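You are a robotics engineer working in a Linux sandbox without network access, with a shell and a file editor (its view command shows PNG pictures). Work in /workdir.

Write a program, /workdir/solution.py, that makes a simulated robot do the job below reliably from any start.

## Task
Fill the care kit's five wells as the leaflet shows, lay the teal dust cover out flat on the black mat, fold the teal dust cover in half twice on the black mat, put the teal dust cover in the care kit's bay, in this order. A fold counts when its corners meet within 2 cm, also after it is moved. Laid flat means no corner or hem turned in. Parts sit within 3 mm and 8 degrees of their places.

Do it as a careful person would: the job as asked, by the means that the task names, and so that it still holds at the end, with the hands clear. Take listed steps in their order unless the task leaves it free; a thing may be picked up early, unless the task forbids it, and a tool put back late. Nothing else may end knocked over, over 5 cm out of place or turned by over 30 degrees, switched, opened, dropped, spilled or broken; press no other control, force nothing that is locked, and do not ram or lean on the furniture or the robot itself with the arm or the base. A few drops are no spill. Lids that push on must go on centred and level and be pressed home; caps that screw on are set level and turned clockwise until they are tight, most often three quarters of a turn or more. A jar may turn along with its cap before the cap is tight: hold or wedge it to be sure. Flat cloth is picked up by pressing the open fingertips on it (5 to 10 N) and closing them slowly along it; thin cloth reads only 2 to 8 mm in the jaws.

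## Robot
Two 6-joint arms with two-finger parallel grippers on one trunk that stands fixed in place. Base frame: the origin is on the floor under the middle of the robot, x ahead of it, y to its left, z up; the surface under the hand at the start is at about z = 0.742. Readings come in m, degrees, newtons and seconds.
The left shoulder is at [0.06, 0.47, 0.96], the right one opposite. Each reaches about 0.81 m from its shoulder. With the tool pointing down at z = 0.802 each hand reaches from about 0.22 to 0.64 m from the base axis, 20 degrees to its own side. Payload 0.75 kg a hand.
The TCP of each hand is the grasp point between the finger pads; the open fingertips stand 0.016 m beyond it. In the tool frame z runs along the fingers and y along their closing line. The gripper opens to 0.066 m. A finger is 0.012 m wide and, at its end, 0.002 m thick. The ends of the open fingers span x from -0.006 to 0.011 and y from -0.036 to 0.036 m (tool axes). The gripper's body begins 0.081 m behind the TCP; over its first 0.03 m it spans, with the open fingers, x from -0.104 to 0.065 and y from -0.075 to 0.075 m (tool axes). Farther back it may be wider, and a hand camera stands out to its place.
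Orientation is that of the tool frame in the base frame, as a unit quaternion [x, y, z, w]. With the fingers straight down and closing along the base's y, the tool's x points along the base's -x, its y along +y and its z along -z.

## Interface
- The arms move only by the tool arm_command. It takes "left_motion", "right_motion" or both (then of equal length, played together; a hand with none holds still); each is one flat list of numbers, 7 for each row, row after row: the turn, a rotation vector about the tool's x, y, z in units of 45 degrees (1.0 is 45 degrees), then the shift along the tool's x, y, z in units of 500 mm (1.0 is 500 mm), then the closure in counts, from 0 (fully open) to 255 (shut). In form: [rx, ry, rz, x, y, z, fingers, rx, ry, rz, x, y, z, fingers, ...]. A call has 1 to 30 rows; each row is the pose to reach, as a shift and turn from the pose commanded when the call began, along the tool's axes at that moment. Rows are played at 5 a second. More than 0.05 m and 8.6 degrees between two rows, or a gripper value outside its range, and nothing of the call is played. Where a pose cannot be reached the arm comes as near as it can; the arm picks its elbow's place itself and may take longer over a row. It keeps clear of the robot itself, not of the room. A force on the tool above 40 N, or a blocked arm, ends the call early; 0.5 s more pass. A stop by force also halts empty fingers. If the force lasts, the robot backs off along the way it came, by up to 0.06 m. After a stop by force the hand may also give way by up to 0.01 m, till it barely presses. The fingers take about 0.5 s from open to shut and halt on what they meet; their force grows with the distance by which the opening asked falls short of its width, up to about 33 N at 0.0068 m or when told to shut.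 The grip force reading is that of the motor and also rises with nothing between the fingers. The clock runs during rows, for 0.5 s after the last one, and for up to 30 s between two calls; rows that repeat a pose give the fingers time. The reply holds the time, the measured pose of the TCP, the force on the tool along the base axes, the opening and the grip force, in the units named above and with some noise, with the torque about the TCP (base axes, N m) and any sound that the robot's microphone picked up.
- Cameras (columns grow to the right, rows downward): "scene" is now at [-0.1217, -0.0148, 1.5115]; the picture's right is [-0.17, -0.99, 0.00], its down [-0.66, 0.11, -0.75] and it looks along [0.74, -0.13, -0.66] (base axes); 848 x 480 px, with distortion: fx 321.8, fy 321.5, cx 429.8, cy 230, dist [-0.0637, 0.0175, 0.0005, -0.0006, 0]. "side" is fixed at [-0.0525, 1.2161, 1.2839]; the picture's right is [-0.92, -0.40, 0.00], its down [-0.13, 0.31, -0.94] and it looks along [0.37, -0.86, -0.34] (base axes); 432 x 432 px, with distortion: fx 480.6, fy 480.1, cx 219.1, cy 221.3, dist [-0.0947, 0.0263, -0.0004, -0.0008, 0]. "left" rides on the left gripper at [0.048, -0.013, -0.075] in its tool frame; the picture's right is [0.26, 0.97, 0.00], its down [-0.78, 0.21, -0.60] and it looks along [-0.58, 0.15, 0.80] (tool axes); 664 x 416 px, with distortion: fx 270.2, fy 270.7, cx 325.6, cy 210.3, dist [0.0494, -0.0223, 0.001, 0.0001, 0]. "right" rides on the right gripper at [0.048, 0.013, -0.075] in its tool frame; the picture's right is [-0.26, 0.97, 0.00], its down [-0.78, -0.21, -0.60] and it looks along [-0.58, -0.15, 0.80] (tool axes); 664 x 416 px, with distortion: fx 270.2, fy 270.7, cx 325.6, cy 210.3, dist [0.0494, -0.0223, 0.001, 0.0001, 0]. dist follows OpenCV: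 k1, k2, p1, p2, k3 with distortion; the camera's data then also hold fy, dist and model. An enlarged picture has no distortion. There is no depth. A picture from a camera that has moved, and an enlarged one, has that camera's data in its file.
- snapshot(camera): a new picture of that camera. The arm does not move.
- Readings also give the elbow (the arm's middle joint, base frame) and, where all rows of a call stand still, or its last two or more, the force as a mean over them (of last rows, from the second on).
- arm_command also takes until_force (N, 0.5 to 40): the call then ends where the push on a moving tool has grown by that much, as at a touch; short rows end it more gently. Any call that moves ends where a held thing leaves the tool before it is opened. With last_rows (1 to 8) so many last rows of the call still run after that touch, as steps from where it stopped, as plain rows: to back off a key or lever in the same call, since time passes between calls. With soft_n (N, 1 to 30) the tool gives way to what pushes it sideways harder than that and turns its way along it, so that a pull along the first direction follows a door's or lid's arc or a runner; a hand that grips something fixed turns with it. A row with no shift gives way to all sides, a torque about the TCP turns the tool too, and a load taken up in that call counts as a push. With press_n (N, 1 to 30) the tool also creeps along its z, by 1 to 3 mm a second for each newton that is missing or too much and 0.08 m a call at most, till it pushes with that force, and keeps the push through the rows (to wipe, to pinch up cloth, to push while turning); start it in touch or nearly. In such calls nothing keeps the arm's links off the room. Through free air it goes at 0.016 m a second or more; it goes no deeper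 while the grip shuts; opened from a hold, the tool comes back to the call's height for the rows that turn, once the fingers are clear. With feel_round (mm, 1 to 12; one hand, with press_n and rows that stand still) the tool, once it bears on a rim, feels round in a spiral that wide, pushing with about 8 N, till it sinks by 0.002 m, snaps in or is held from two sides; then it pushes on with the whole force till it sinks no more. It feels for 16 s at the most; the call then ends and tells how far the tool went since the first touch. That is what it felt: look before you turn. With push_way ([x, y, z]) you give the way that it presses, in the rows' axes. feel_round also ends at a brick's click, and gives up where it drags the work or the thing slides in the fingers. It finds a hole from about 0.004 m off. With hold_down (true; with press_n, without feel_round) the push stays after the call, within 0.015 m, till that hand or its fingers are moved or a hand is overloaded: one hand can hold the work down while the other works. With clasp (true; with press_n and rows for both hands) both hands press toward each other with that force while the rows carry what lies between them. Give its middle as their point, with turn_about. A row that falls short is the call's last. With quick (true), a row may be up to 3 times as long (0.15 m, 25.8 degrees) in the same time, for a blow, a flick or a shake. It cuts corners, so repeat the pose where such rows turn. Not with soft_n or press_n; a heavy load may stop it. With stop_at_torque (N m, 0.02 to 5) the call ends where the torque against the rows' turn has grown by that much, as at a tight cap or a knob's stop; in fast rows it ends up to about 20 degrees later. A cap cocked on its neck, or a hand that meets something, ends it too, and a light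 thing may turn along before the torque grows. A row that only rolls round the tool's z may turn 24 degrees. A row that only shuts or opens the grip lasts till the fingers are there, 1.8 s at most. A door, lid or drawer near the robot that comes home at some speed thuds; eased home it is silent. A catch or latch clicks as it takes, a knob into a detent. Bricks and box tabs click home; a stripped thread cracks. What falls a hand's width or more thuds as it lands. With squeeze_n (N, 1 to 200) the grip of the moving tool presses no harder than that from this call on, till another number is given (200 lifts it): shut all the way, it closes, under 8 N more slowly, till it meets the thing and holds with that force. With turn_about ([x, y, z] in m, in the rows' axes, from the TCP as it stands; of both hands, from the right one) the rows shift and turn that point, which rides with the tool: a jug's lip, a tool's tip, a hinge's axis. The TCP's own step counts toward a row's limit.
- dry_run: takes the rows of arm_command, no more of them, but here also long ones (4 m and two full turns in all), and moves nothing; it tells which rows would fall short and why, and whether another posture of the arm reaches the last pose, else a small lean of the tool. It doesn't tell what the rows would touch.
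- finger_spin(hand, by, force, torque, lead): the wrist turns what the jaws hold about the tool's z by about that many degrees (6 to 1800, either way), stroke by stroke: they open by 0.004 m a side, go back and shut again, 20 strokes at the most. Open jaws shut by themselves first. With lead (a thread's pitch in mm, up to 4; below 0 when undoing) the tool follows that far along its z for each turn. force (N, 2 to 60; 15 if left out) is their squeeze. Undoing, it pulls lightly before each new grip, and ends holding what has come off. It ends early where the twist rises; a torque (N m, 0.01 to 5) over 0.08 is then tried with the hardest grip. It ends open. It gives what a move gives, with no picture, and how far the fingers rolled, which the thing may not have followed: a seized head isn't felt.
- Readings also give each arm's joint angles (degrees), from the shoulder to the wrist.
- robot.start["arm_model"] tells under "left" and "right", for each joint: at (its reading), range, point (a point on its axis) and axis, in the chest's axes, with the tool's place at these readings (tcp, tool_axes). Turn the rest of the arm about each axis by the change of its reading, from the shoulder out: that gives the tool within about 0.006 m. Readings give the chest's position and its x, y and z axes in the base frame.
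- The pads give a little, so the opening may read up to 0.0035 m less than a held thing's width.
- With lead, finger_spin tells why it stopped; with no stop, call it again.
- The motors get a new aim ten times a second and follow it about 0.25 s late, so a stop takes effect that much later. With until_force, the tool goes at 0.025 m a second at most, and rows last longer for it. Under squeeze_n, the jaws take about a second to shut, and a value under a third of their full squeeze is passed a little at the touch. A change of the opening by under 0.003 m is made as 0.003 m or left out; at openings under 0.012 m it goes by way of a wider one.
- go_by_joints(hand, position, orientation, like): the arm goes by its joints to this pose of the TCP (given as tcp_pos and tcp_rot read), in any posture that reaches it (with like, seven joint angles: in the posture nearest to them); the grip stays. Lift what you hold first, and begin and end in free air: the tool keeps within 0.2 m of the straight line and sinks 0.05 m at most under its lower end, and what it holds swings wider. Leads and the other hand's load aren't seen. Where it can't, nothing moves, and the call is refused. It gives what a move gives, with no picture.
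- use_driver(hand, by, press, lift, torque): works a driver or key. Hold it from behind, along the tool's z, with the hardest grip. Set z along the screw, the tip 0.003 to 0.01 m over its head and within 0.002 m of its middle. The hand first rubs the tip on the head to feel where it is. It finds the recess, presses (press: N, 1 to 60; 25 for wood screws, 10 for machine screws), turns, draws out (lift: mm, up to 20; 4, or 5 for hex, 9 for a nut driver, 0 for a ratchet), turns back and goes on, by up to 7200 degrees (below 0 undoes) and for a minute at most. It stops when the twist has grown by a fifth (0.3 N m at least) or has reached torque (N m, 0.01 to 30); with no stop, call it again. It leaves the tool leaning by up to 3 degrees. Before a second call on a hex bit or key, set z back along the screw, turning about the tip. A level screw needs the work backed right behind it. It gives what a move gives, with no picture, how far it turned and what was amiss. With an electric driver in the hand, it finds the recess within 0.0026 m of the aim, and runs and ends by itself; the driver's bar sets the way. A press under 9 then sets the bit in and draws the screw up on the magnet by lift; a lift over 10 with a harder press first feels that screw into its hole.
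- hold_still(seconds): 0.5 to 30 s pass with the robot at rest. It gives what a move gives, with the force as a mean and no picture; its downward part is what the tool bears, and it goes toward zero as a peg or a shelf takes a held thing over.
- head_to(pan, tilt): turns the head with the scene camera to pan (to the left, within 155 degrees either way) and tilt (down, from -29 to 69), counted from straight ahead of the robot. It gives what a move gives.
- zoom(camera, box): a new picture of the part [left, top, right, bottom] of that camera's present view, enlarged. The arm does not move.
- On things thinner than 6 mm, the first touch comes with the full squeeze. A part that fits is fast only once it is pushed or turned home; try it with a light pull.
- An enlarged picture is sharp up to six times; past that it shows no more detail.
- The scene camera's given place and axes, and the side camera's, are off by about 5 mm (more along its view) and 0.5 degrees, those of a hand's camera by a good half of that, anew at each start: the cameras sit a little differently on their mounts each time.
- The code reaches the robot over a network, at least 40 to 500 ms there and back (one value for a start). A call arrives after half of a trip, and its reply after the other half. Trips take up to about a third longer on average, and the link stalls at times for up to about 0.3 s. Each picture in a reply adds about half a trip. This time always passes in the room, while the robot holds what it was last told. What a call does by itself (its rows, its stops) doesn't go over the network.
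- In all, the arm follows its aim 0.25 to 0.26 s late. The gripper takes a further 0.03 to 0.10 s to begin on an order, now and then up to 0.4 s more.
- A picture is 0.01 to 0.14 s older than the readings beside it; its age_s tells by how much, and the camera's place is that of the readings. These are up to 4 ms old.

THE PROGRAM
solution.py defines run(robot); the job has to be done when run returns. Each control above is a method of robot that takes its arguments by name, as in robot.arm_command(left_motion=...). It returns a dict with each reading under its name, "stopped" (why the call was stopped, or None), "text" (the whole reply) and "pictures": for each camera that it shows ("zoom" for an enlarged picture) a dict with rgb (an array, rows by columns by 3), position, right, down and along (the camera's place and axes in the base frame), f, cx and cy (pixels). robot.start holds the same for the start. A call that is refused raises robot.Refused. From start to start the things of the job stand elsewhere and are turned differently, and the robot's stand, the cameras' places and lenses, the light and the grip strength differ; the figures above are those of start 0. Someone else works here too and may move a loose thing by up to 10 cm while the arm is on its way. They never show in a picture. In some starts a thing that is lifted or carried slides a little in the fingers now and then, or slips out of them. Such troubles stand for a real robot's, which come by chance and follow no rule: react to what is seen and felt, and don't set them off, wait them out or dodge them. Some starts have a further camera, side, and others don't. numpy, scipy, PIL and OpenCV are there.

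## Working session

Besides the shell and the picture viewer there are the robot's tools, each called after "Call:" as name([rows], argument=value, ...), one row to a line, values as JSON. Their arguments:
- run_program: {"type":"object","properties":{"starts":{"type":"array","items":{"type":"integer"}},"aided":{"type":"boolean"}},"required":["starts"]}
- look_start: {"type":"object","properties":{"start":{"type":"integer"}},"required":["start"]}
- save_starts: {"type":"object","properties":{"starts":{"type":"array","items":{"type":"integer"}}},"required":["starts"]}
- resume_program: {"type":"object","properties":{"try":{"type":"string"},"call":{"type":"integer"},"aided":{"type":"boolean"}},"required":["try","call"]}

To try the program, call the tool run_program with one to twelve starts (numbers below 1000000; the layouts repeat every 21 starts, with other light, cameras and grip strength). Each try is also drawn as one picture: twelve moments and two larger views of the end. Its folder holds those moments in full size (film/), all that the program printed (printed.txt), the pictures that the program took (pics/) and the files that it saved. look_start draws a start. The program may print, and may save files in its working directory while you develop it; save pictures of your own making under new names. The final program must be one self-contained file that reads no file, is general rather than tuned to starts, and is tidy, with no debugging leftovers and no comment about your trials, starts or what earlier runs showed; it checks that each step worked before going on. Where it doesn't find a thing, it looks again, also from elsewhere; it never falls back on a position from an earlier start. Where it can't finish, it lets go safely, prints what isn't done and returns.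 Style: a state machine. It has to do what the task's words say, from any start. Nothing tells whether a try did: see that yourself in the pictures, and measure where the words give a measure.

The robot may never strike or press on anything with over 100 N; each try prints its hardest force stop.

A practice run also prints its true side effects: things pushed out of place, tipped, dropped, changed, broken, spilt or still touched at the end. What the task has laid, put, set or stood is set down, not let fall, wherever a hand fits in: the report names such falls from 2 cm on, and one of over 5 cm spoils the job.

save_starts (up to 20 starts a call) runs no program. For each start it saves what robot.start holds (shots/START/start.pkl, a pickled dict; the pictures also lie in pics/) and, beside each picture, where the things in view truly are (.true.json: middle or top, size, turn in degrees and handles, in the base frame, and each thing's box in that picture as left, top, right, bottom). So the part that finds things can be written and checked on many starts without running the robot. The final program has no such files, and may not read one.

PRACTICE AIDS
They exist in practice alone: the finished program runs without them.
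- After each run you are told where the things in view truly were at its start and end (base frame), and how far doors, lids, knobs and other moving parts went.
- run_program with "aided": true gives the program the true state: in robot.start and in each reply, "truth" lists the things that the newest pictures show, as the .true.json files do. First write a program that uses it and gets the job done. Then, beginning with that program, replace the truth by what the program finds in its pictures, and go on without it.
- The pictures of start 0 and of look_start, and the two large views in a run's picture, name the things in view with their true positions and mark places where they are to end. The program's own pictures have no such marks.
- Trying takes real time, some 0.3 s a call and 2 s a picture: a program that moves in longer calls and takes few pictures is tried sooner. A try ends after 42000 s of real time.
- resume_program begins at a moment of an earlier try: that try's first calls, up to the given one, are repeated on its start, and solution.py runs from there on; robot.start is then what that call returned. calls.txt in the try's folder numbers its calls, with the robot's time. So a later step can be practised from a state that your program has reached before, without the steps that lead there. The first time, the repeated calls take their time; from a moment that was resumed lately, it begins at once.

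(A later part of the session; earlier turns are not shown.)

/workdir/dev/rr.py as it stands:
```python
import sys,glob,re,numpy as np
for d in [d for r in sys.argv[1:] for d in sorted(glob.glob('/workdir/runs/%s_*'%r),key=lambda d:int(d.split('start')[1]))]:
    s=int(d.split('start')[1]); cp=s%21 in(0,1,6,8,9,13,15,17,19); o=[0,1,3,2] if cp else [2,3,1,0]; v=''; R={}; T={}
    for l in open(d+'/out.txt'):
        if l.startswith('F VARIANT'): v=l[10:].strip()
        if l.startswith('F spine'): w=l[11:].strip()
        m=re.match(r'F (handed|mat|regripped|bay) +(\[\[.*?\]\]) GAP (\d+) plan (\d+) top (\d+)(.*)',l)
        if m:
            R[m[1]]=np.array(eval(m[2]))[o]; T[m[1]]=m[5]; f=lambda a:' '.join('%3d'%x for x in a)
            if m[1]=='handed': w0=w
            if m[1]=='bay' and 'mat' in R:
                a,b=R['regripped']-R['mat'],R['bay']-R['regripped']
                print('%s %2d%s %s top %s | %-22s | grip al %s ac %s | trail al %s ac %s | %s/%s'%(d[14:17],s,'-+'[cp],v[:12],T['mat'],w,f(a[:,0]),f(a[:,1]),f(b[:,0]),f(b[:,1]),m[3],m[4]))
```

Call:
run_program(starts=[0,6,8,9,13,15,17,19,21,27,29,34], aided=true)

```text
start 0: the program ran to its end; ended at 288 s after 112 calls; force stops 0; side effects: none; picture: runs/155_start0/film.png
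truly, at the start (base frame, m): small grease tub middle [0.309, 0.429, 0.764], turned 64.0 degrees; oil dropper bottle middle [0.455, 0.404, 0.789], turned -153.0 degrees; spare tap tube middle [0.472, 0.466, 0.784], turned -106.0 degrees; push grease gun middle [0.605, 0.455, 0.789], turned 47.0 degrees; fuse vial middle [0.557, 0.459, 0.768], turned -100.0 degrees; teal dust cover middle [0.506, 0.051, 0.767], its own corners [[0.529, 0.1, 0.743], [0.612, 0.043, 0.744], [0.464, 0.088, 0.779], [0.361, 0.024, 0.743]], 18% lying open; black mat top [0.48, 0.12, 0.742], turned -90.0 degrees; care kit's bay top [0.515, -0.275, 0.744], turned -90.0 degrees; care kit case middle [0.482, -0.275, 0.757], turned -90.0 degrees
truly, at the end (base frame, m): small grease tub middle [0.33, 0.593, 0.764], turned 62.0 degrees; oil dropper bottle middle [0.454, 0.579, 0.789], turned -156.0 degrees; spare tap tube middle [0.512, 0.617, 0.751], turned -13.0 degrees; push grease gun middle [0.626, 0.623, 0.754], turned -14.0 degrees; fuse vial middle [0.564, 0.546, 0.748], turned 172.0 degrees; teal dust cover middle [0.409, 0.084, 0.745], its own corners [[0.388, -0.15, 0.745], [0.383, -0.135, 0.748], [0.314, 0.292, 0.743], [0.287, 0.276, 0.743]], 51% lying open; black mat top [0.48, 0.12, 0.742], turned -90.0 degrees; care kit's bay top [0.515, -0.275, 0.744], turned -90.0 degrees

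start 6: the program ran to its end; ended at 437 s after 181 calls; force stops 1, the hardest at 57 N; side effects: none; picture: runs/155_start6/film.png
truly, at the start (base frame, m): small grease tub middle [0.476, 0.448, 0.764], turned -158.0 degrees; oil dropper bottle middle [0.375, 0.445, 0.789], turned -63.0 degrees; spare tap tube middle [0.349, 0.532, 0.784], turned -112.0 degrees; push grease gun middle [0.523, 0.556, 0.789], turned 86.0 degrees; fuse vial middle [0.319, 0.467, 0.768], turned -177.0 degrees; teal dust cover middle [0.497, 0.111, 0.766], its own corners [[0.535, 0.154, 0.743], [0.608, 0.08, 0.745], [0.532, 0.127, 0.809], [0.351, 0.154, 0.743]], 18% lying open; black mat top [0.48, 0.12, 0.742], turned -90.0 degrees; care kit's bay top [0.515, -0.275, 0.744], turned -90.0 degrees; care kit case middle [0.482, -0.275, 0.757], turned -90.0 degrees
truly, at the end (base frame, m): small grease tub middle [0.476, 0.452, 0.764], turned -160.0 degrees; oil dropper bottle middle [0.375, 0.581, 0.789], turned -84.0 degrees; spare tap tube middle [0.337, 0.586, 0.751], turned 168.0 degrees; push grease gun middle [0.523, 0.556, 0.789], turned 86.0 degrees; fuse vial middle [0.318, 0.516, 0.748], turned 178.0 degrees; teal dust cover middle [0.511, -0.3, 0.753], its own corners [[0.424, -0.204, 0.747], [0.424, -0.208, 0.745], [0.422, -0.224, 0.754], [0.427, -0.203, 0.75]], 24% lying open; black mat top [0.48, 0.12, 0.742], turned -90.0 degrees; care kit's bay top [0.516, -0.277, 0.744], turned -90.0 degrees; care kit case middle [0.483, -0.277, 0.757], turned -90.0 degrees

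start 8: the program ran to its end; ended at 383 s after 156 calls; force stops 1, the hardest at 40 N; side effects: none; picture: runs/155_start8/film.png
truly, at the start (base frame, m): small grease tub middle [0.52, 0.424, 0.764], turned 115.0 degrees; oil dropper bottle middle [0.527, 0.607, 0.789], turned 139.0 degrees; spare tap tube middle [0.408, 0.506, 0.784], turned -101.0 degrees; push grease gun middle [0.63, 0.427, 0.789], turned -6.0 degrees; fuse vial middle [0.553, 0.512, 0.768], turned 47.0 degrees; teal dust cover middle [0.485, 0.129, 0.768], its own corners [[0.519, 0.183, 0.743], [0.6, 0.113, 0.743], [0.461, 0.187, 0.775], [0.324, 0.165, 0.743]], 23% lying open; black mat top [0.48, 0.12, 0.742], turned -90.0 degrees; care kit's bay top [0.515, -0.275, 0.744], turned -90.0 degrees; care kit case middle [0.482, -0.275, 0.757], turned -90.0 degrees
truly, at the end (base frame, m): small grease tub middle [0.52, 0.597, 0.764], turned 121.0 degrees; oil dropper bottle middle [0.528, 0.637, 0.789], turned 136.0 degrees; spare tap tube middle [0.566, 0.73, 0.751], turned -139.0 degrees; push grease gun middle [0.612, 0.622, 0.754], turned 4.0 degrees; fuse vial middle [0.564, 0.583, 0.748], turned 180.0 degrees; teal dust cover middle [0.503, -0.296, 0.752], its own corners [[0.414, -0.201, 0.747], [0.415, -0.208, 0.745], [0.417, -0.21, 0.755], [0.418, -0.199, 0.748]], 24% lying open; black mat top [0.48, 0.12, 0.742], turned -90.0 degrees; care kit's bay top [0.516, -0.278, 0.744], turned -91.0 degrees; care kit case middle [0.483, -0.277, 0.757], turned -91.0 degrees

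start 9: the program ran to its end; ended at 559 s after 215 calls; force stops 0; side effects: none; picture: runs/155_start9/film.png
truly, at the start (base frame, m): small grease tub middle [0.562, 0.521, 0.764], turned -133.0 degrees; oil dropper bottle middle [0.638, 0.433, 0.789], turned -114.0 degrees; spare tap tube middle [0.364, 0.471, 0.784], turned -114.0 degrees; push grease gun middle [0.297, 0.509, 0.789], turned -42.0 degrees; fuse vial middle [0.58, 0.452, 0.768], turned -174.0 degrees; teal dust cover middle [0.523, 0.168, 0.766], its own corners [[0.565, 0.214, 0.743], [0.634, 0.138, 0.743], [0.53, 0.21, 0.81], [0.359, 0.206, 0.743]], 21% lying open; black mat top [0.48, 0.12, 0.742], turned -90.0 degrees; care kit's bay top [0.515, -0.275, 0.744], turned -90.0 degrees; care kit case middle [0.482, -0.275, 0.757], turned -90.0 degrees
truly, at the end (base frame, m): small grease tub middle [0.568, 0.598, 0.764], turned -127.0 degrees; oil dropper bottle middle [0.641, 0.578, 0.789], turned -125.0 degrees; spare tap tube middle [0.35, 0.571, 0.751], turned -33.0 degrees; push grease gun middle [0.316, 0.594, 0.754], turned -19.0 degrees; fuse vial middle [0.581, 0.489, 0.748], turned 179.0 degrees; teal dust cover middle [0.499, -0.298, 0.75], its own corners [[0.412, -0.199, 0.745], [0.424, -0.207, 0.745], [0.408, -0.215, 0.748], [0.411, -0.199, 0.75]], 25% lying open; black mat top [0.48, 0.12, 0.742], turned -90.0 degrees; care kit's bay top [0.516, -0.279, 0.744], turned -91.0 degrees; care kit case middle [0.483, -0.279, 0.757], turned -91.0 degrees

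start 13: the program ran to its end; ended at 454 s after 179 calls; force stops 0; side effects: kit cover is still touched; picture: runs/155_start13/film.png
truly, at the start (base frame, m): small grease tub middle [0.448, 0.451, 0.764], turned -99.0 degrees; oil dropper bottle middle [0.595, 0.437, 0.789], turned -134.0 degrees; spare tap tube middle [0.376, 0.465, 0.784], turned -88.0 degrees; push grease gun middle [0.296, 0.527, 0.789], turned -120.0 degrees; fuse vial middle [0.546, 0.397, 0.768], turned -160.0 degrees; teal dust cover middle [0.494, 0.182, 0.765], its own corners [[0.528, 0.222, 0.743], [0.587, 0.145, 0.747], [0.503, 0.224, 0.805], [0.339, 0.209, 0.743]], 19% lying open; black mat top [0.48, 0.12, 0.742], turned -90.0 degrees; care kit's bay top [0.515, -0.275, 0.744], turned -90.0 degrees; care kit case middle [0.482, -0.275, 0.757], turned -90.0 degrees
truly, at the end (base frame, m): small grease tub middle [0.448, 0.592, 0.764], turned -77.0 degrees; oil dropper bottle middle [0.594, 0.578, 0.789], turned -139.0 degrees; spare tap tube middle [0.518, 0.646, 0.751], turned 35.0 degrees; push grease gun middle [0.318, 0.608, 0.754], turned 152.0 degrees; fuse vial middle [0.536, 0.572, 0.748], turned -153.0 degrees; teal dust cover middle [0.476, 0.155, 0.752], its own corners [[0.535, -0.102, 0.787], [0.35, 0.071, 0.756], [0.564, 0.4, 0.766], [0.326, 0.246, 0.779]], 51% lying open; black mat top [0.48, 0.12, 0.742], turned -90.0 degrees; care kit's bay top [0.515, -0.275, 0.744], turned -90.0 degrees; care kit case middle [0.482, -0.275, 0.757], turned -90.0 degrees

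start 15: the program ran to its end; ended at 406 s after 159 calls; force stops 0; side effects: none; picture: runs/155_start15/film.png
truly, at the start (base frame, m): small grease tub middle [0.478, 0.512, 0.764], turned -47.0 degrees; oil dropper bottle middle [0.58, 0.491, 0.789], turned 86.0 degrees; spare tap tube middle [0.395, 0.416, 0.784], turned -75.0 degrees; push grease gun middle [0.324, 0.458, 0.789], turned -50.0 degrees; fuse vial middle [0.472, 0.428, 0.768], turned 49.0 degrees; teal dust cover middle [0.471, 0.042, 0.766], its own corners [[0.495, 0.092, 0.743], [0.583, 0.058, 0.743], [0.425, 0.012, 0.779], [0.32, -0.015, 0.743]], 20% lying open; black mat top [0.48, 0.12, 0.742], turned -90.0 degrees; care kit's bay top [0.515, -0.275, 0.744], turned -90.0 degrees; care kit case middle [0.482, -0.275, 0.757], turned -90.0 degrees
truly, at the end (base frame, m): small grease tub middle [0.477, 0.596, 0.764], turned -52.0 degrees; oil dropper bottle middle [0.575, 0.581, 0.789], turned 91.0 degrees; spare tap tube middle [0.393, 0.605, 0.751], turned 0.0 degrees; push grease gun middle [0.318, 0.62, 0.754], turned 5.0 degrees; fuse vial middle [0.481, 0.47, 0.748], turned -12.0 degrees; teal dust cover middle [0.512, -0.291, 0.751], its own corners [[0.444, -0.184, 0.76], [0.437, -0.206, 0.752], [0.441, -0.181, 0.745], [0.443, -0.18, 0.754]], 24% lying open; black mat top [0.48, 0.12, 0.742], turned -90.0 degrees; care kit's bay top [0.516, -0.277, 0.744], turned -90.0 degrees; care kit case middle [0.483, -0.277, 0.757], turned -90.0 degrees

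start 17: the program ran to its end; ended at 619 s after 267 calls; force stops 0; side effects: kit fuses on the floor; picture: runs/155_start17/film.png
truly, at the start (base frame, m): small grease tub middle [0.457, 0.537, 0.764], turned 55.0 degrees; oil dropper bottle middle [0.636, 0.515, 0.789], turned -22.0 degrees; spare tap tube middle [0.375, 0.553, 0.784], turned -77.0 degrees; push grease gun middle [0.407, 0.44, 0.789], turned 129.0 degrees; fuse vial middle [0.334, 0.512, 0.768], turned 132.0 degrees; teal dust cover middle [0.469, 0.068, 0.769], its own corners [[0.484, 0.126, 0.743], [0.574, 0.066, 0.743], [0.429, 0.102, 0.761], [0.309, 0.032, 0.743]], 20% lying open; black mat top [0.48, 0.12, 0.742], turned -90.0 degrees; care kit's bay top [0.515, -0.275, 0.744], turned -90.0 degrees; care kit case middle [0.482, -0.275, 0.757], turned -90.0 degrees
truly, at the end (base frame, m): small grease tub middle [0.457, 0.597, 0.764], turned 64.0 degrees; oil dropper bottle middle [0.633, 0.577, 0.789], turned -13.0 degrees; spare tap tube middle [0.344, 0.599, 0.751], turned -166.0 degrees; push grease gun middle [0.417, 0.618, 0.754], turned -174.0 degrees; fuse vial middle [0.133, 0.593, 0.008], turned 54.0 degrees; teal dust cover middle [0.504, -0.297, 0.753], its own corners [[0.414, -0.205, 0.745], [0.414, -0.205, 0.747], [0.415, -0.206, 0.754], [0.424, -0.22, 0.764]], 23% lying open; black mat top [0.48, 0.12, 0.742], turned -90.0 degrees; care kit's bay top [0.516, -0.277, 0.744], turned -90.0 degrees; care kit case middle [0.483, -0.277, 0.757], turned -90.0 degrees

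start 19: the program ran to its end; ended at 426 s after 220 calls; force stops 0; side effects: none; picture: runs/155_start19/film.png
truly, at the start (base frame, m): small grease tub middle [0.446, 0.438, 0.764], turned 120.0 degrees; oil dropper bottle middle [0.554, 0.47, 0.789], turned -43.0 degrees; spare tap tube middle [0.388, 0.504, 0.784], turned -91.0 degrees; push grease gun middle [0.296, 0.484, 0.789], turned -16.0 degrees; fuse vial middle [0.341, 0.549, 0.768], turned 14.0 degrees; teal dust cover middle [0.533, 0.155, 0.767], its own corners [[0.57, 0.204, 0.743], [0.64, 0.137, 0.744], [0.549, 0.209, 0.81], [0.371, 0.154, 0.743]], 20% lying open; black mat top [0.48, 0.12, 0.742], turned -90.0 degrees; care kit's bay top [0.515, -0.275, 0.744], turned -90.0 degrees; care kit case middle [0.482, -0.275, 0.757], turned -90.0 degrees
truly, at the end (base frame, m): small grease tub middle [0.448, 0.593, 0.764], turned 111.0 degrees; oil dropper bottle middle [0.554, 0.581, 0.789], turned -36.0 degrees; spare tap tube middle [0.388, 0.611, 0.751], turned 0.0 degrees; push grease gun middle [0.308, 0.583, 0.754], turned -5.0 degrees; fuse vial middle [0.347, 0.575, 0.748], turned -9.0 degrees; teal dust cover middle [0.507, -0.293, 0.752], its own corners [[0.434, -0.19, 0.747], [0.436, -0.187, 0.747], [0.422, -0.189, 0.75], [0.425, -0.205, 0.747]], 25% lying open; black mat top [0.48, 0.12, 0.742], turned -90.0 degrees; care kit's bay top [0.516, -0.278, 0.744], turned -90.0 degrees; care kit case middle [0.483, -0.277, 0.757], turned -90.0 degrees

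start 21: the program ran to its end; ended at 354 s after 178 calls; force stops 0; side effects: none; picture: runs/155_start21/film.png
truly, at the start (base frame, m): small grease tub middle [0.309, 0.429, 0.764], turned 64.0 degrees; oil dropper bottle middle [0.455, 0.404, 0.789], turned -153.0 degrees; spare tap tube middle [0.472, 0.466, 0.784], turned -106.0 degrees; push grease gun middle [0.605, 0.455, 0.789], turned 47.0 degrees; fuse vial middle [0.557, 0.459, 0.768], turned -100.0 degrees; teal dust cover middle [0.506, 0.051, 0.767], its own corners [[0.529, 0.1, 0.743], [0.612, 0.043, 0.744], [0.464, 0.088, 0.779], [0.361, 0.024, 0.743]], 18% lying open; black mat top [0.48, 0.12, 0.742], turned -90.0 degrees; care kit's bay top [0.515, -0.275, 0.744], turned -90.0 degrees; care kit case middle [0.482, -0.275, 0.757], turned -90.0 degrees
truly, at the end (base frame, m): small grease tub middle [0.311, 0.593, 0.764], turned 91.0 degrees; oil dropper bottle middle [0.469, 0.535, 0.757], turned 177.0 degrees; spare tap tube middle [0.578, 0.522, 0.751], turned -10.0 degrees; push grease gun middle [0.625, 0.523, 0.754], turned 176.0 degrees; fuse vial middle [0.594, 0.484, 0.748], turned 173.0 degrees; teal dust cover middle [0.4, 0.096, 0.746], its own corners [[0.368, -0.112, 0.743], [0.366, -0.105, 0.745], [0.295, 0.272, 0.75], [0.286, 0.271, 0.749]], 46% lying open; black mat top [0.48, 0.12, 0.742], turned -90.0 degrees; care kit's bay top [0.515, -0.275, 0.744], turned -90.0 degrees; care kit leaflet middle [0.797, 0.247, 0.873], turned -87.0 degrees; care kit case middle [0.482, -0.275, 0.757], turned -90.0 degrees

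start 27: the program ran to its end; ended at 368 s after 175 calls; force stops 0; side effects: none; picture: runs/155_start27/film.png
truly, at the start (base frame, m): small grease tub middle [0.476, 0.448, 0.764], turned -158.0 degrees; oil dropper bottle middle [0.375, 0.445, 0.789], turned -63.0 degrees; spare tap tube middle [0.349, 0.532, 0.784], turned -112.0 degrees; push grease gun middle [0.523, 0.556, 0.789], turned 86.0 degrees; fuse vial middle [0.319, 0.467, 0.768], turned -177.0 degrees; teal dust cover middle [0.497, 0.111, 0.766], its own corners [[0.535, 0.154, 0.743], [0.608, 0.08, 0.745], [0.532, 0.127, 0.809], [0.351, 0.154, 0.743]], 18% lying open; black mat top [0.48, 0.12, 0.742], turned -90.0 degrees; care kit's bay top [0.515, -0.275, 0.744], turned -90.0 degrees; care kit case middle [0.482, -0.275, 0.757], turned -90.0 degrees
truly, at the end (base frame, m): small grease tub middle [0.48, 0.594, 0.764], turned -158.0 degrees; oil dropper bottle middle [0.38, 0.571, 0.789], turned -75.0 degrees; spare tap tube middle [0.352, 0.606, 0.751], turned 176.0 degrees; push grease gun middle [0.523, 0.556, 0.789], turned 86.0 degrees; fuse vial middle [0.308, 0.499, 0.748], turned -163.0 degrees; teal dust cover middle [0.419, 0.086, 0.746], its own corners [[0.396, -0.126, 0.747], [0.407, -0.112, 0.759], [0.303, 0.258, 0.756], [0.301, 0.26, 0.743]], 46% lying open; black mat top [0.48, 0.12, 0.742], turned -90.0 degrees; care kit's bay top [0.515, -0.275, 0.744], turned -90.0 degrees; care kit case middle [0.482, -0.275, 0.757], turned -90.0 degrees; care kit leaflet middle [0.824, 0.252, 0.873], turned -76.0 degrees

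start 29: the program ran to its end; ended at 516 s after 239 calls; force stops 2, the hardest at 41 N; side effects: none; picture: runs/155_start29/film.png
truly, at the start (base frame, m): small grease tub middle [0.52, 0.424, 0.764], turned 115.0 degrees; oil dropper bottle middle [0.527, 0.607, 0.789], turned 139.0 degrees; spare tap tube middle [0.408, 0.506, 0.784], turned -101.0 degrees; push grease gun middle [0.63, 0.427, 0.789], turned -6.0 degrees; fuse vial middle [0.553, 0.512, 0.768], turned 47.0 degrees; teal dust cover middle [0.485, 0.129, 0.768], its own corners [[0.519, 0.183, 0.743], [0.6, 0.113, 0.743], [0.461, 0.187, 0.775], [0.324, 0.165, 0.743]], 23% lying open; care kit's bay top [0.515, -0.275, 0.744], turned -90.0 degrees; care kit case middle [0.482, -0.275, 0.757], turned -90.0 degrees
truly, at the end (base frame, m): small grease tub middle [0.522, 0.595, 0.764], turned 95.0 degrees; oil dropper bottle middle [0.527, 0.635, 0.789], turned 140.0 degrees; spare tap tube middle [0.422, 0.616, 0.751], turned 169.0 degrees; push grease gun middle [0.594, 0.609, 0.754], turned 133.0 degrees; fuse vial middle [0.565, 0.626, 0.748], turned -50.0 degrees; teal dust cover middle [0.422, 0.008, 0.747], its own corners [[0.3, 0.039, 0.743], [0.295, 0.017, 0.743], [0.288, 0.01, 0.745], [0.3, -0.001, 0.747]], 26% lying open; black mat top [0.48, 0.12, 0.742], turned -90.0 degrees; care kit's bay top [0.515, -0.275, 0.744], turned -90.0 degrees

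start 34: the program ran to its end; ended at 395 s after 207 calls; force stops 0; side effects: none; picture: runs/155_start34/film.png
truly, at the start (base frame, m): small grease tub middle [0.448, 0.451, 0.764], turned -99.0 degrees; oil dropper bottle middle [0.595, 0.437, 0.789], turned -134.0 degrees; spare tap tube middle [0.376, 0.465, 0.784], turned -88.0 degrees; push grease gun middle [0.296, 0.527, 0.789], turned -120.0 degrees; fuse vial middle [0.546, 0.397, 0.768], turned -160.0 degrees; teal dust cover middle [0.494, 0.182, 0.765], its own corners [[0.528, 0.222, 0.743], [0.587, 0.145, 0.747], [0.503, 0.224, 0.805], [0.339, 0.209, 0.743]], 19% lying open; black mat top [0.48, 0.12, 0.742], turned -90.0 degrees; care kit's bay top [0.515, -0.275, 0.744], turned -90.0 degrees; care kit case middle [0.482, -0.275, 0.757], turned -90.0 degrees
truly, at the end (base frame, m): small grease tub middle [0.443, 0.594, 0.764], turned -91.0 degrees; oil dropper bottle middle [0.589, 0.579, 0.789], turned -136.0 degrees; spare tap tube middle [0.662, 0.65, 0.751], turned -159.0 degrees; push grease gun middle [0.326, 0.618, 0.754], turned -20.0 degrees; fuse vial middle [0.546, 0.484, 0.748], turned -176.0 degrees; teal dust cover middle [0.5, -0.309, 0.751], its own corners [[0.396, -0.228, 0.748], [0.395, -0.228, 0.745], [0.41, -0.244, 0.751], [0.41, -0.226, 0.752]], 24% lying open; black mat top [0.48, 0.12, 0.742], turned -90.0 degrees; care kit's bay top [0.516, -0.277, 0.744], turned -90.0 degrees; care kit case middle [0.483, -0.277, 0.757], turned -90.0 degrees
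```

```bash
cd /workdir/dev; python3 rr.py 155; for s in 0 21 27 29 13; do echo "== $s"; grep "^F\|lead" ../runs/155_start$s/out.txt | cut -c1-190; done
```

```text
155  6+ 0.05 top 22 | w 6.7 tip [-10, 6, 6]  | grip al   3   0  -1  -1 ac   1  -1   0   0 | trail al  10  -2  -2  -8 ac  -2   1   0   2 | 22/22
155  8+ 0.05 top 22 | w 3.1 tip [-12, 12, 13] | grip al   3   0  -1  -1 ac   1   0   0   0 | trail al   0  -1   2  -1 ac   2   0  -2  -1 | 13/11
155  9+ 0.035 top 25 | w 8.3 tip [-7, 5, 8]   | grip al   2   0  -1  -1 ac   0   0   0   0 | trail al   3   0  -2  -1 ac  -3   0   0   2 | 18/18
155 15+ 0.05 top 19 | w 8.3 tip [-12, 7, 7]  | grip al   2   0  -1  -1 ac   1   2  -1  -2 | trail al  16  -3  -5  -9 ac  -3   8  -2  -2 | 27/27
155 17+ 0.035 top 22 | w 3.4 tip [-15, 8, 3]  | grip al   3   0  -1  -1 ac  -1   1   1   1 | trail al   2   1   1  -4 ac  -2   0   0   0 | 26/18
155 19+ 0.035 top 22 | w 9.6 tip [-8, 3, 6]   | grip al   3  -1   0  -1 ac   2   0   0  -2 | trail al   4  -2  -2  -2 ac   0   3  -2   0 | 21/21
155 34+ 0.05 top 22 | w 5.6 tip [-10, 7, 5]  | grip al   4   0  -2  -3 ac   0   1  -1   0 | trail al   9  -1   0  -7 ac   2   1  -2  -2 | 23/22
== 0
F VARIANT 0.035
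F flat z [1, 10, 4, 7] sides [309, 308, 435, 422]
F ridge    ridge-wise [226, 214, -209, -222] cross [-116, 144, -134, 135] z [1, 9, 4, 5] [2.3, 2.1]
F laid     ridge-wise [226, 216, -206, -222] cross [-122, -152, -142, -139] z [1, 1, 7, 4] [2.5, 2.1]
F strip    out [-35, -6, -20, -22] along [222, 212, -210, -226] z [1, 1, 6, 3] width 167 skew 1 [0.487 0.105]
F bared    out [-35, -6, -20, -22] along [222, 212, -210, -226] bare [22, 13]
F strip    out [-35, -6, -20, -22] along [222, 212, -210, -226] z [1, 1, 6, 3] width 167 skew 1 [0.487 0.105]
F bared    out [-35, -6, -20, -22] along [222, 212, -210, -226] bare [19, 16]
F TROUBLE fold_twice the hems of the first fold do not lie as they should
== 21
F VARIANT 0.05
F flat z [3, 5, 1, 9] sides [306, 314, 438, 423]
F ridge    ridge-wise [226, 221, -211, -213] cross [-118, 129, -139, 131] z [3, 1, 1, 10] [2.2, 1.9]
F laid     ridge-wise [227, 221, -209, -214] cross [-119, -131, -144, -143] z [5, 7, 2, 1] [2.2, 1.9]
F strip    out [-28, -17, -6, -7] along [221, 216, -214, -219] z [7, 7, 2, 1] width 157 skew 1 [0.486 0.106]
F bared    out [-28, -17, -6, -7] along [221, 216, -214, -219] bare [9, 4]
F bared    out [-28, -17, -6, -7] along [221, 216, -213, -218] bare [10, 5]
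F bared    out [-27, -17, -6, -7] along [221, 216, -212, -218] bare [10, 7]
F strip    out [-27, -17, -7, -7] along [221, 216, -213, -219] z [7, 7, 3, 1] width 158 skew 1 [0.486 0.106]
F bared    out [-27, -17, -7, -7] along [221, 216, -213, -219] bare [9, 7]
   lead 8.0
   lead 3.0
F undrawn  out [-19, -10, -6, -6] along [203, 204, -194, -201]
F ridge2   ridge-wise [-3, 6, 8, 8] cross [196, 197, -189, -197] z [8, 7, 3, 1] [1.9, 2.2]
F TROUBLE fold_twice a pinch has missed a layer
== 27
F VARIANT 0.035
F flat z [1, 13, 15, 1] sides [310, 299, 435, 422]
F ridge    ridge-wise [223, 217, -211, -219] cross [-135, 129, -122, 135] z [1, 13, 15, 2] [2.2, 2.2]
F laid     ridge-wise [219, 217, -213, -220] cross [-143, -140, -124, -134] z [8, 2, 17, 4] [2.2, 2.2]
F strip    out [-11, -14, -22, -12] along [220, 218, -211, -219] z [9, 2, 18, 5] width 157 skew 1 [0.487 0.103]
F bared    out [-11, -14, -22, -12] along [220, 218, -211, -219] bare [0, 0]
F bared    out [-16, -14, -28, -12] along [218, 218, -207, -219] bare [6, 8]
F strip    out [-18, -16, -24, -10] along [218, 218, -207, -219] z [12, 2, 18, 4] width 160 skew 1 [0.49  0.105]
F bared    out [-18, -16, -24, -10] along [218, 218, -207, -219] bare [8, 8]
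   lead -1.0
   lead 3.5
F undrawn  out [-11, -10, -22, -8] along [200, 201, -194, -206]
F ridge2   ridge-wise [-2, 0, -10, 4] cross [195, 197, -190, -201] z [14, 1, 17, 4] [1.9, 2.6]
F TROUBLE fold_twice a pinch has missed a layer
== 29
F VARIANT 0.05
F SLIP lay_out the load slipped out of the fingers
F flat z [1, 5, 5, 1] sides [316, 306, 438, 426]
F ridge    ridge-wise [211, 222, -228, -212] cross [-139, 133, -120, 123] z [1, 4, 2, 1] [2.2, 2.4]
F laid     ridge-wise [207, 218, -230, -217] cross [-145, -142, -117, -131] z [4, 4, 3, 6] [2.2, 2.4]
F strip    out [-9, -12, -32, -19] along [211, 223, -226, -213] z [4, 4, 5, 6] width 158 skew 2 [0.485 0.096]
F bared    out [-9, -12, -32, -19] along [211, 223, -226, -213] bare [10, 13]
F strip    out [-9, -12, -33, -19] along [211, 223, -226, -213] z [4, 4, 5, 6] width 158 skew 2 [0.485 0.096]
F bared    out [-9, -12, -33, -19] along [211, 223, -226, -213] bare [11, 12]
   lead 3.4
F undrawn  out [-2, -6, -30, -14] along [189, 205, -214, -202]
F ridge2   ridge-wise [18, 15, -15, 0] cross [182, 199, -210, -199] z [3, 3, 6, 9] [2.2, 3.0]
F half2    ridge-wise [17, 14, -8, 7] cross [146, 162, -172, -161] z [4, 4, 8, 8] [2.2, 3.0]
F hanging2 ridge-wise [17, 14, -17, 4] cross [10, -6, -13, -10] z [53, 39, 28, 39] [2.2, 3.0]
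F laid2    ridge-wise [19, 19, -11, 8] cross [188, 200, 209, 200] z [4, 4, 1, 1] [2.7, 3.0]
F draped   [[11, -10, 4], [-1, -10, 4], [-9, 20, 1], [-1, 0, 1]] GAP 37 plan 37 top 24 
F spine    w 4.3 tip [-10, 8, 11]
F handed   [[14, -11, 5], [-3, -10, 3], [-11, 20, 1], [-1, 0, 1]] GAP 40 plan 40 top 28 
F mat      [[14, -11, 5], [-2, -10, 3], [-10, 21, 1], [-1, 0, 1]] GAP 40 plan 40 top 25 
F seen 40
== 13
F VARIANT 0.035
F SLIP lay_out the load slipped out of the fingers
```

```bash
cd /workdir/dev && for s in 6 8 9 15 17 19 34; do echo "== $s"; grep "^F VAR\|^F ridge2\|^F draped\|^F handed\|^F mat\|^F regr\|^F bay\|^F seen" ../runs/155_start$s/out.txt | cut -c1-150; done
```

```text
== 6
F VARIANT 0.05
F ridge2   ridge-wise [1, 3, 6, 7] cross [197, 198, -192, -199] z [5, 1, 4, 3] [2.1, 3.1]
F draped   [[-2, 0, 6], [-4, 2, 4], [9, -2, 1], [-3, 0, 1]] GAP 14 plan 14 top 29 
F handed   [[1, 0, 6], [-5, 2, 5], [7, -2, 1], [-4, 0, 1]] GAP 13 plan 12 top 33 
F mat      [[1, -1, 6], [-5, 3, 5], [7, -2, 1], [-3, 0, 1]] GAP 14 plan 13 top 22 
F seen 10
F regripped [[4, 0, 8], [-5, 2, 5], [6, -2, 1], [-4, 0, 1]] GAP 13 plan 12 top 26 
F bay      [[14, -2, 12], [-7, 3, 8], [-2, 0, 3], [-6, 0, 5]] GAP 22 plan 22 top 51 from bay [-92, 67]
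F seen 23
== 8
F VARIANT 0.05
F ridge2   ridge-wise [4, 6, -1, 6] cross [196, 198, -191, -199] z [7, 1, 3, 1] [2.2, 3.1]
F draped   [[-1, -1, 11], [-4, 2, 3], [8, 0, 1], [-3, -1, 2]] GAP 14 plan 13 top 31 
F handed   [[2, -2, 11], [-5, 2, 3], [6, 0, 1], [-4, 0, 3]] GAP 11 plan 11 top 35 
F mat      [[2, -2, 11], [-5, 2, 3], [6, 0, 1], [-4, 0, 3]] GAP 11 plan 11 top 22 
F seen 10
F regripped [[5, -1, 10], [-5, 2, 4], [5, 0, 1], [-5, 0, 3]] GAP 12 plan 11 top 25 
F bay      [[5, 1, 13], [-6, 2, 6], [4, -1, 3], [-3, -2, 5]] GAP 13 plan 11 top 50 from bay [-101, 71]
F seen 11
== 9
F VARIANT 0.035
F ridge2   ridge-wise [0, 3, -4, 2] cross [194, 198, -195, -201] z [3, 1, 5, 4] [1.8, 4.0]
F draped   [[-2, 1, 6], [-4, -4, 5], [6, 7, 1], [-1, -3, 1]] GAP 16 plan 15 top 31 
F handed   [[5, -3, 6], [-6, -3, 5], [4, 8, 1], [-3, -2, 1]] GAP 16 plan 15 top 35 
F mat      [[5, -3, 6], [-6, -3, 5], [4, 8, 1], [-3, -2, 1]] GAP 16 plan 15 top 25 
F seen 11
F regripped [[7, -3, 6], [-6, -3, 5], [3, 8, 1], [-4, -2, 1]] GAP 15 plan 14 top 26 
F bay      [[10, -6, 6], [-6, -3, 8], [2, 10, 3], [-6, -2, 3]] GAP 18 plan 18 top 43 from bay [-103, 71]
F seen 17
== 15
F VARIANT 0.05
F ridge2   ridge-wise [-6, -2, 2, 4] cross [198, 199, -191, -199] z [7, 6, 10, 1] [2.1, 4.2]
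F draped   [[0, -2, 9], [-1, -7, 8], [3, 4, 1], [-2, 5, 3]] GAP 14 plan 12 top 28 
F handed   [[0, -3, 8], [-1, -6, 7], [3, 4, 1], [-2, 5, 3]] GAP 12 plan 12 top 38 
F mat      [[0, -2, 9], [-1, -7, 7], [3, 4, 1], [-2, 5, 3]] GAP 12 plan 12 top 19 
F seen 5
F regripped [[2, -1, 9], [-1, -5, 8], [2, 2, 1], [-3, 4, 3]] GAP 11 plan 9 top 21 
F bay      [[18, -4, 10], [-4, 3, 18], [-7, 0, 3], [-8, 2, 12]] GAP 27 plan 27 top 44 from bay [-76, 88]
F seen 26
== 17
F VARIANT 0.035
F ridge2   ridge-wise [5, 10, 1, 6] cross [190, 195, -194, -199] z [14, 5, 13, 8] [2.2, 3.9]
F draped   [[3, 11, 20], [-3, -3, 8], [3, -4, 1], [-2, -4, 3]] GAP 24 plan 16 top 26 
F handed   [[7, 9, 20], [-4, -3, 8], [1, -3, 1], [-4, -3, 3]] GAP 24 plan 16 top 32 
F mat      [[6, 10, 20], [-4, -3, 8], [1, -4, 1], [-4, -4, 3]] GAP 24 plan 17 top 22 
F seen 24
F regripped [[9, 9, 20], [-4, -2, 8], [0, -3, 1], [-5, -3, 3]] GAP 25 plan 18 top 27 
F bay      [[11, 7, 22], [-3, -2, 12], [-4, -3, 3], [-4, -3, 5]] GAP 26 plan 18 top 54 from bay [-101, 66]
F seen 21
== 19
F VARIANT 0.035
F ridge2   ridge-wise [1, 6, -5, 0] cross [191, 196, -199, -200] z [4, 2, 3, 1] [1.9, 3.3]
F draped   [[1, -3, 5], [-3, -11, 2], [3, 5, 1], [-1, 9, 1]] GAP 21 plan 21 top 29 
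F handed   [[5, -5, 5], [-2, -10, 3], [0, 6, 1], [-3, 9, 1]] GAP 20 plan 19 top 48 
F mat      [[5, -6, 5], [-1, -10, 2], [0, 7, 1], [-4, 9, 1]] GAP 20 plan 20 top 22 
F seen 21
F regripped [[8, -4, 6], [-2, -10, 3], [-1, 5, 1], [-4, 9, 1]] GAP 18 plan 18 top 21 
F bay      [[12, -4, 5], [-4, -7, 8], [-3, 5, 5], [-6, 7, 5]] GAP 21 plan 21 top 53 from bay [-87, 83]
F seen 24
== 34
F VARIANT 0.05
F ridge2   ridge-wise [-1, 2, 5, 9] cross [197, 200, -195, -200] z [3, 2, 6, 5] [2.5, 3.5]
F draped   [[0, 6, 8], [-3, 5, 7], [6, -6, 1], [-2, -4, 1]] GAP 15 plan 14 top 30 
F handed   [[0, 5, 8], [-4, 5, 6], [6, -6, 1], [-2, -4, 1]] GAP 16 plan 15 top 26 
F mat      [[0, 5, 8], [-4, 5, 6], [6, -6, 1], [-2, -4, 1]] GAP 16 plan 15 top 22 
F seen 14
F regripped [[4, 5, 7], [-4, 6, 7], [3, -6, 1], [-4, -5, 1]] GAP 15 plan 14 top 43 
F bay      [[13, 7, 9], [-5, 7, 10], [-4, -8, 3], [-4, -7, 6]] GAP 23 plan 22 top 50 from bay [-114, 45]
F seen 25
```

```bash
cd /workdir/dev; for s in 42 50 51 55; do echo "== $s"; grep "^F\|STATE fold_once\|STATE unfold" ../runs/140_start$s/printed.txt | cut -c1-70 | sed 's/== STATE//; s/^F //' | tr '\n' '|' | sed 's/| fold_once/\n fold_once/g'; echo; done
```

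```text
== 42

== 50

== 51

== 55
```

```bash
cd /workdir/dev && cat p7_pinch.py
```

```text
# ---------------------------------------------------------------- handling the cloth

STIFFNESS = np.array([340.0, 340.0, 340.0, 100.0, 100.0, 100.0])  # N m a radian, for each joint
PRESS = 7.0
LAYER = 0.002
DECK = Block((0.0, 0.0), 0.895, half=(0.157, 0.8))  # the robot's own


class Slip(Trouble):
    """What a hand held has left it."""


class Pinch:
    """Where and how a hand pinches cloth.

    layers counts the cloth under the finger on the tool's -y and +y side; still is the side (-1 or 1) whose
    finger stays put while the other sweeps, or 0 if both move.
    """

    def __init__(self, point, azimuth, tilt, opening, layers, still=0, cost=0.0):
        self.point, self.azimuth, self.tilt, self.opening = np.array(point[:2], float), azimuth, tilt, opening
        self.layers, self.still, self.cost = layers, still, cost

    def pose(self, rise=0.0, opening=None):
        """The tool's pose once the jaws have closed to this opening."""
        opening = max(self.opening if opening is None else opening, 2 * LAYER * max(*self.layers, 1))
        low, high = (max(LAYER * count - 0.001, 0.0006) for count in self.layers)
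        bank = float(np.clip((high - low) / opening, -0.12, 0.12))
        centre = self.point + self.still * way(self.azimuth + 90) * (self.opening - opening) / 2
        level = (low + high) / 2 + self.still * (high - low - bank * opening) / 2
        level += 0.005 * abs(math.sin(math.radians(self.tilt)))
        return tip_pose(at(centre, MAT_Z + level + rise), attitude(self.azimuth, self.tilt, math.degrees(bank)))

    def shut(self):
        """Where the fingers meet."""
        return self.point + self.still * way(self.azimuth + 90) * self.opening / 2


def deck_gap(pose):
    return least_gap([DECK], pose[0] + BODY_POINTS @ pose[1].T)


def azimuth_of(axes):
    return heading(axes[:, 1]) - 90


def upright(arm, tip, azimuth):
    """The pose with the fingers' ends at tip, as upright as the reach and as near the azimuth as the wrist allows."""
    bearing = arm.bearing(tip)
    return leaned(arm, np.asarray(tip, float), attitude(bearing + np.clip(wrap(azimuth - bearing), -120, 120)))


def pinch_options(arm, point, jaw_way, opening, layers, still, blocks, cost=0.0):
    """The ways, best first, in which the arm can pinch with jaws that close along jaw_way."""
    options = []
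    for flip in (1, -1):
        azimuth = jaw_way - 90 * flip
        swing = wrap(azimuth - arm.bearing(point))
        for tilt in (-40, -34, -28, -20, -10, 0, 10, 20, 28, 34, 40) if abs(swing) < 165 else ():
            plan = Pinch(point, azimuth, tilt, opening, layers[::flip], still * flip)
            stretch = [arm.stretch(*plan.pose(0.0, width)) for width in (opening, 0.0)]
            plan.cost = cost + (tilt / 25) ** 2 + (swing / 80) ** 2 + max(0, max(stretch) - 0.57) * 80
            if min(stretch) > 0.24 and max(stretch) < 0.588:
                options.append(plan)
    for plan in sorted(options, key=lambda plan: plan.cost):
        if hand_gap(plan.pose(), opening, blocks) > 0.005 and deck_gap(plan.pose()) > 0.012:
            q = arm.posture(*plan.pose())
            if q is not None and abs(q[5]) < 2.88 and q[4] > 0.3 and forearm_gap(arm, q, blocks) > 0.01:
                yield plan


def plan_pinch(arm, outline, spot, jaw_way, blocks, weight, facing):
    """The best way for this arm to pinch the cloth at the spot, with jaws closing about along jaw_way; or None.

    If facing is a point, the hand's azimuth has to be toward it.
    """
    plans = []
    for off in sorted(range(-60, 61, 10), key=abs):
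        cost = weight * (off / 20) ** 2
        if all(cost < plan.cost for plan in plans):
            point, opening = outline.bite(spot, jaw_way + off, 0.056)
            layers = (outline.inside(point + np.outer([-1, 1], way(jaw_way + off)) * opening / 2) > 0).astype(int)
            options = pinch_options(arm, point, jaw_way + off, opening, layers, layers[1] - layers[0], blocks, cost)
            for plan in options:
                askew = 0.0 if facing is None else abs(wrap(plan.azimuth - heading(facing[:2] - spot)))
                if askew < 96:
                    plan.cost += (max(0.0, askew - 55) / 15) ** 2
                    plans.append(plan)
                    break
    return min(plans, key=lambda plan: plan.cost, default=None)


def plan_tip_pinch(arm, outline, tip, blocks, facing=None, bluntest=118):
    """A pinch astride a pointed tip, or across the edge of a blunt one."""
    pointed = tip.angle < bluntest
    spot = tip.point + tip.inward * (np.interp(tip.angle, [84, 86, 108, 135], [0.022, 0.016, 0.016, 0.011]) if pointed else 0.016)
    return plan_pinch(arm, outline, spot, heading(tip.inward) + 90 * pointed, blocks, 1.0 if pointed else 0.3, facing)


def holds(arm):
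    return arm.grip > 250 and arm.opening > 0.0003 and not arm.bereft


def pressing(arm, q, force, opening):
    """The row that holds the fingertips at this posture and presses them down; it leads the joints past their friction."""
    pos, _, points, ways = arm.chain(q)
    levers, (sag, trail) = Arm.jacobian(pos, points, ways)[2], arm.play(q)
    return np.r_[q - sag - force * levers / STIFFNESS - trail * np.clip(levers / 0.15, -1, 1) * np.clip(force, 0, 1), counts(opening)]


def pinch(rig, plans, blocks, tries=1):
    """Presses the open fingertips down, closes them slowly and lifts a little; returns the hands that hold cloth."""
    travel(rig, {name: plan.pose(0.035) for name, plan in plans.items()}, blocks,
           {name: plan.opening for name, plan in plans.items()})
    empty = dict(plans)
    for left in reversed(range(tries)):
        touch_down(rig, empty)
        gather(rig, empty)
        lift_pinch(rig, empty)
        empty = {name: plan for name, plan in empty.items() if not holds(rig[name])}
        if not empty or not left:
            break
        hook("note", "pinch again", list(empty))
        for name, plan in empty.items():
            plan.opening = min(plan.opening + 0.005, 0.064)
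            rig.jaws([name], plan.opening)
    return [name for name in plans if name not in empty]


def touch_down(rig, plans, force=PRESS):
    """Lowers the open fingertips onto the cloth and presses them down."""
    hook("hover", rig, plans)
    postures = rig.trace({name: [plan.pose()] for name, plan in plans.items()}, 0.035, 36)
    rig.send({name: rig.aims(name, postures[name]) + [pressing(rig[name], postures[name][-1], force, plan.opening)]
              for name, plan in plans.items()})
    hook("down", rig, plans)


def draw_back(rig, plans, shifts):
    """Moves the pressing fingertips, and the top layer with them, by these shifts."""
    starts = {name: rig[name].tip[:2] for name in shifts}
    for _ in range(4):
        tracks = {}
        for name, shift in shifts.items():
            arm, plan = rig[name], plans[name]
            left = length(shift) - (arm.tip[:2] - starts[name]) @ unit(shift)
            for _ in range(3 if left > 0.001 else 0):
                plan.point = plan.point + unit(shift) * left / 3
                tracks.setdefault(name, []).append(pressing(arm, arm.nearest(*plan.pose(), arm.q), 0.6 * PRESS, plan.opening))
        if not tracks:
            return
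        rig.send(tracks)


def gather(rig, plans, force=PRESS):
    """Closes the pressing fingertips slowly."""
    tracks = {name: [] for name in plans}
    for name, plan in plans.items():
        q = rig[name].q
        for share in np.linspace(1, 0, 17)[1:]:
            q = rig[name].nearest(*plan.pose(0.0, share * plan.opening), q)
            tracks[name].append(pressing(rig[name], q, force * (0.4 + 0.5 * share), share * plan.opening))
    done = 0
    for least in range(1, 16, 2):
        if rig.send({name: track[done:] for name, track in tracks.items()}):
            break
        done = max(least, min(int(np.interp(-rig[name].opening, [-plan.opening, 0], [-1, 15])) for name, plan in plans.items()))
    hook("shut", rig, plans)


def lift_pinch(rig, plans, rise=0.035):
    rig.jaws(plans, 0.0)
    for _ in range(3):
        if rig.move({name: [plan.pose(rise, 0.0)] for name, plan in plans.items()}, speed=0.05, opening=0.0):
            break
    hook("lift", rig, plans)


def carry_along(rig, postures, holders=None):
    """Moves hands, of which these or all hold something, and goes on after a stop as long as they still hold it."""
    for _ in range(4):
        arrived = rig.follow(postures)
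        if not all(holds(rig[name]) for name in holders or postures):
            raise Slip("the load slipped out of the fingers")
        if arrived:
            return
        done = int(np.argmin(sum(length(np.array(track) - rig[name].q) for name, track in postures.items())))
        postures = {name: [rig[name].q] + track[min(done + 1, len(track) - 1):] for name, track in postures.items()}
    raise Trouble(f"the hand keeps being stopped: {rig.stopped}")


def carry(rig, paths, speed=0.13):
    carry_along(rig, rig.trace(paths, speed, 36))


def held_path(rig, pinches, steps):
    """Poses that carry what these pinches hold, taut and as one piece, through steps of (place, rise, turn)."""
    middle, paths = np.mean([plan.point for plan in pinches.values()], 0), {}
    for name, plan in pinches.items():
        arm, (pos, axes), paths[name] = rig[name], plan.pose(0.0, 0.0), []
        offset = plan.point - middle + 0.0013 * unit(plan.point - middle)
        for place, rise, turn in steps:
            tip = at(place, (pos + axes @ TIP)[2] + rise) + rot(UP * math.radians(turn)) @ at(offset, 0.0)
            swing = wrap(plan.azimuth - arm.bearing(plan.point)) + turn + arm.bearing(plan.point) - arm.bearing(tip)
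            twist = np.clip(swing, -155, 155) - swing
            paths[name].append(leaned(arm, tip, rot(UP * math.radians(turn + twist)) @ axes, 0.585))
    return paths


def let_go(rig, aways, opening=0.03):
    """Opens the jaws, each toward the given direction while its other finger stays put, and lifts them clear."""
    starts = {}
    for name, away in aways.items():
        axes = rig[name].pose[1]
        shift = axes[:, 1] * float(np.clip(3 * (at(away, 0.0) @ axes[:, 1]), -1, 1)) * opening / 2
        starts[name] = rig[name].tip + at(shift, max(shift[2], 0.0) + 0.001), axes
    rig.move({name: [leaned(rig[name], tip, axes, 0.588)] for name, (tip, axes) in starts.items()}, 0.02, opening=opening)
    rig.move({name: [leaned(rig[name], tip + at(aways[name] * out, up), axes, 0.588) for out, up in ((0.004, 0.025), (0.01, 0.06))]
              for name, (tip, axes) in starts.items()}, speed=0.08, opening=opening)


def flat_axes(side, direction, dip, roll=0.0):
    """Tool axes for a flat grip from the left or the right: one finger above the other, pointing down by dip."""
    return attitude(side * direction, 90 - dip) @ rot([0, 0, -side * math.radians(90 + roll)])


def draw_out(rig, names, opening=0.018):
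    """Opens leaning jaws above their lower fingers, and draws them back from the cloth."""
    paths = {}
    for name in names:
        tip, axes = rig[name].tip, rig[name].pose[1]
        tip = tip + axes[:, 1] * np.clip(3 * axes[2, 1], -1, 1) * opening / 2
        paths[name] = [leaned(rig[name], tip - back * axes[:, 2], axes, 0.588) for back in (0.0, 0.07)]
    rig.move({name: path[:1] for name, path in paths.items()}, 0.02, opening=opening)
    rig.move({name: path[1:] for name, path in paths.items()}, 0.06)


def pointing_in(arm, tip, dip, roll):
    """The pose at tip in which the fingers point across to the other side, as far as the reach allows."""
    for direction in range(-90, -44, 2):
        axes = flat_axes(SIDE[arm.name], direction, dip, roll)
        if arm.stretch(*tip_pose(tip, axes)) < 0.58:
            break
    return leaned(arm, np.asarray(tip), axes, 0.582)
```

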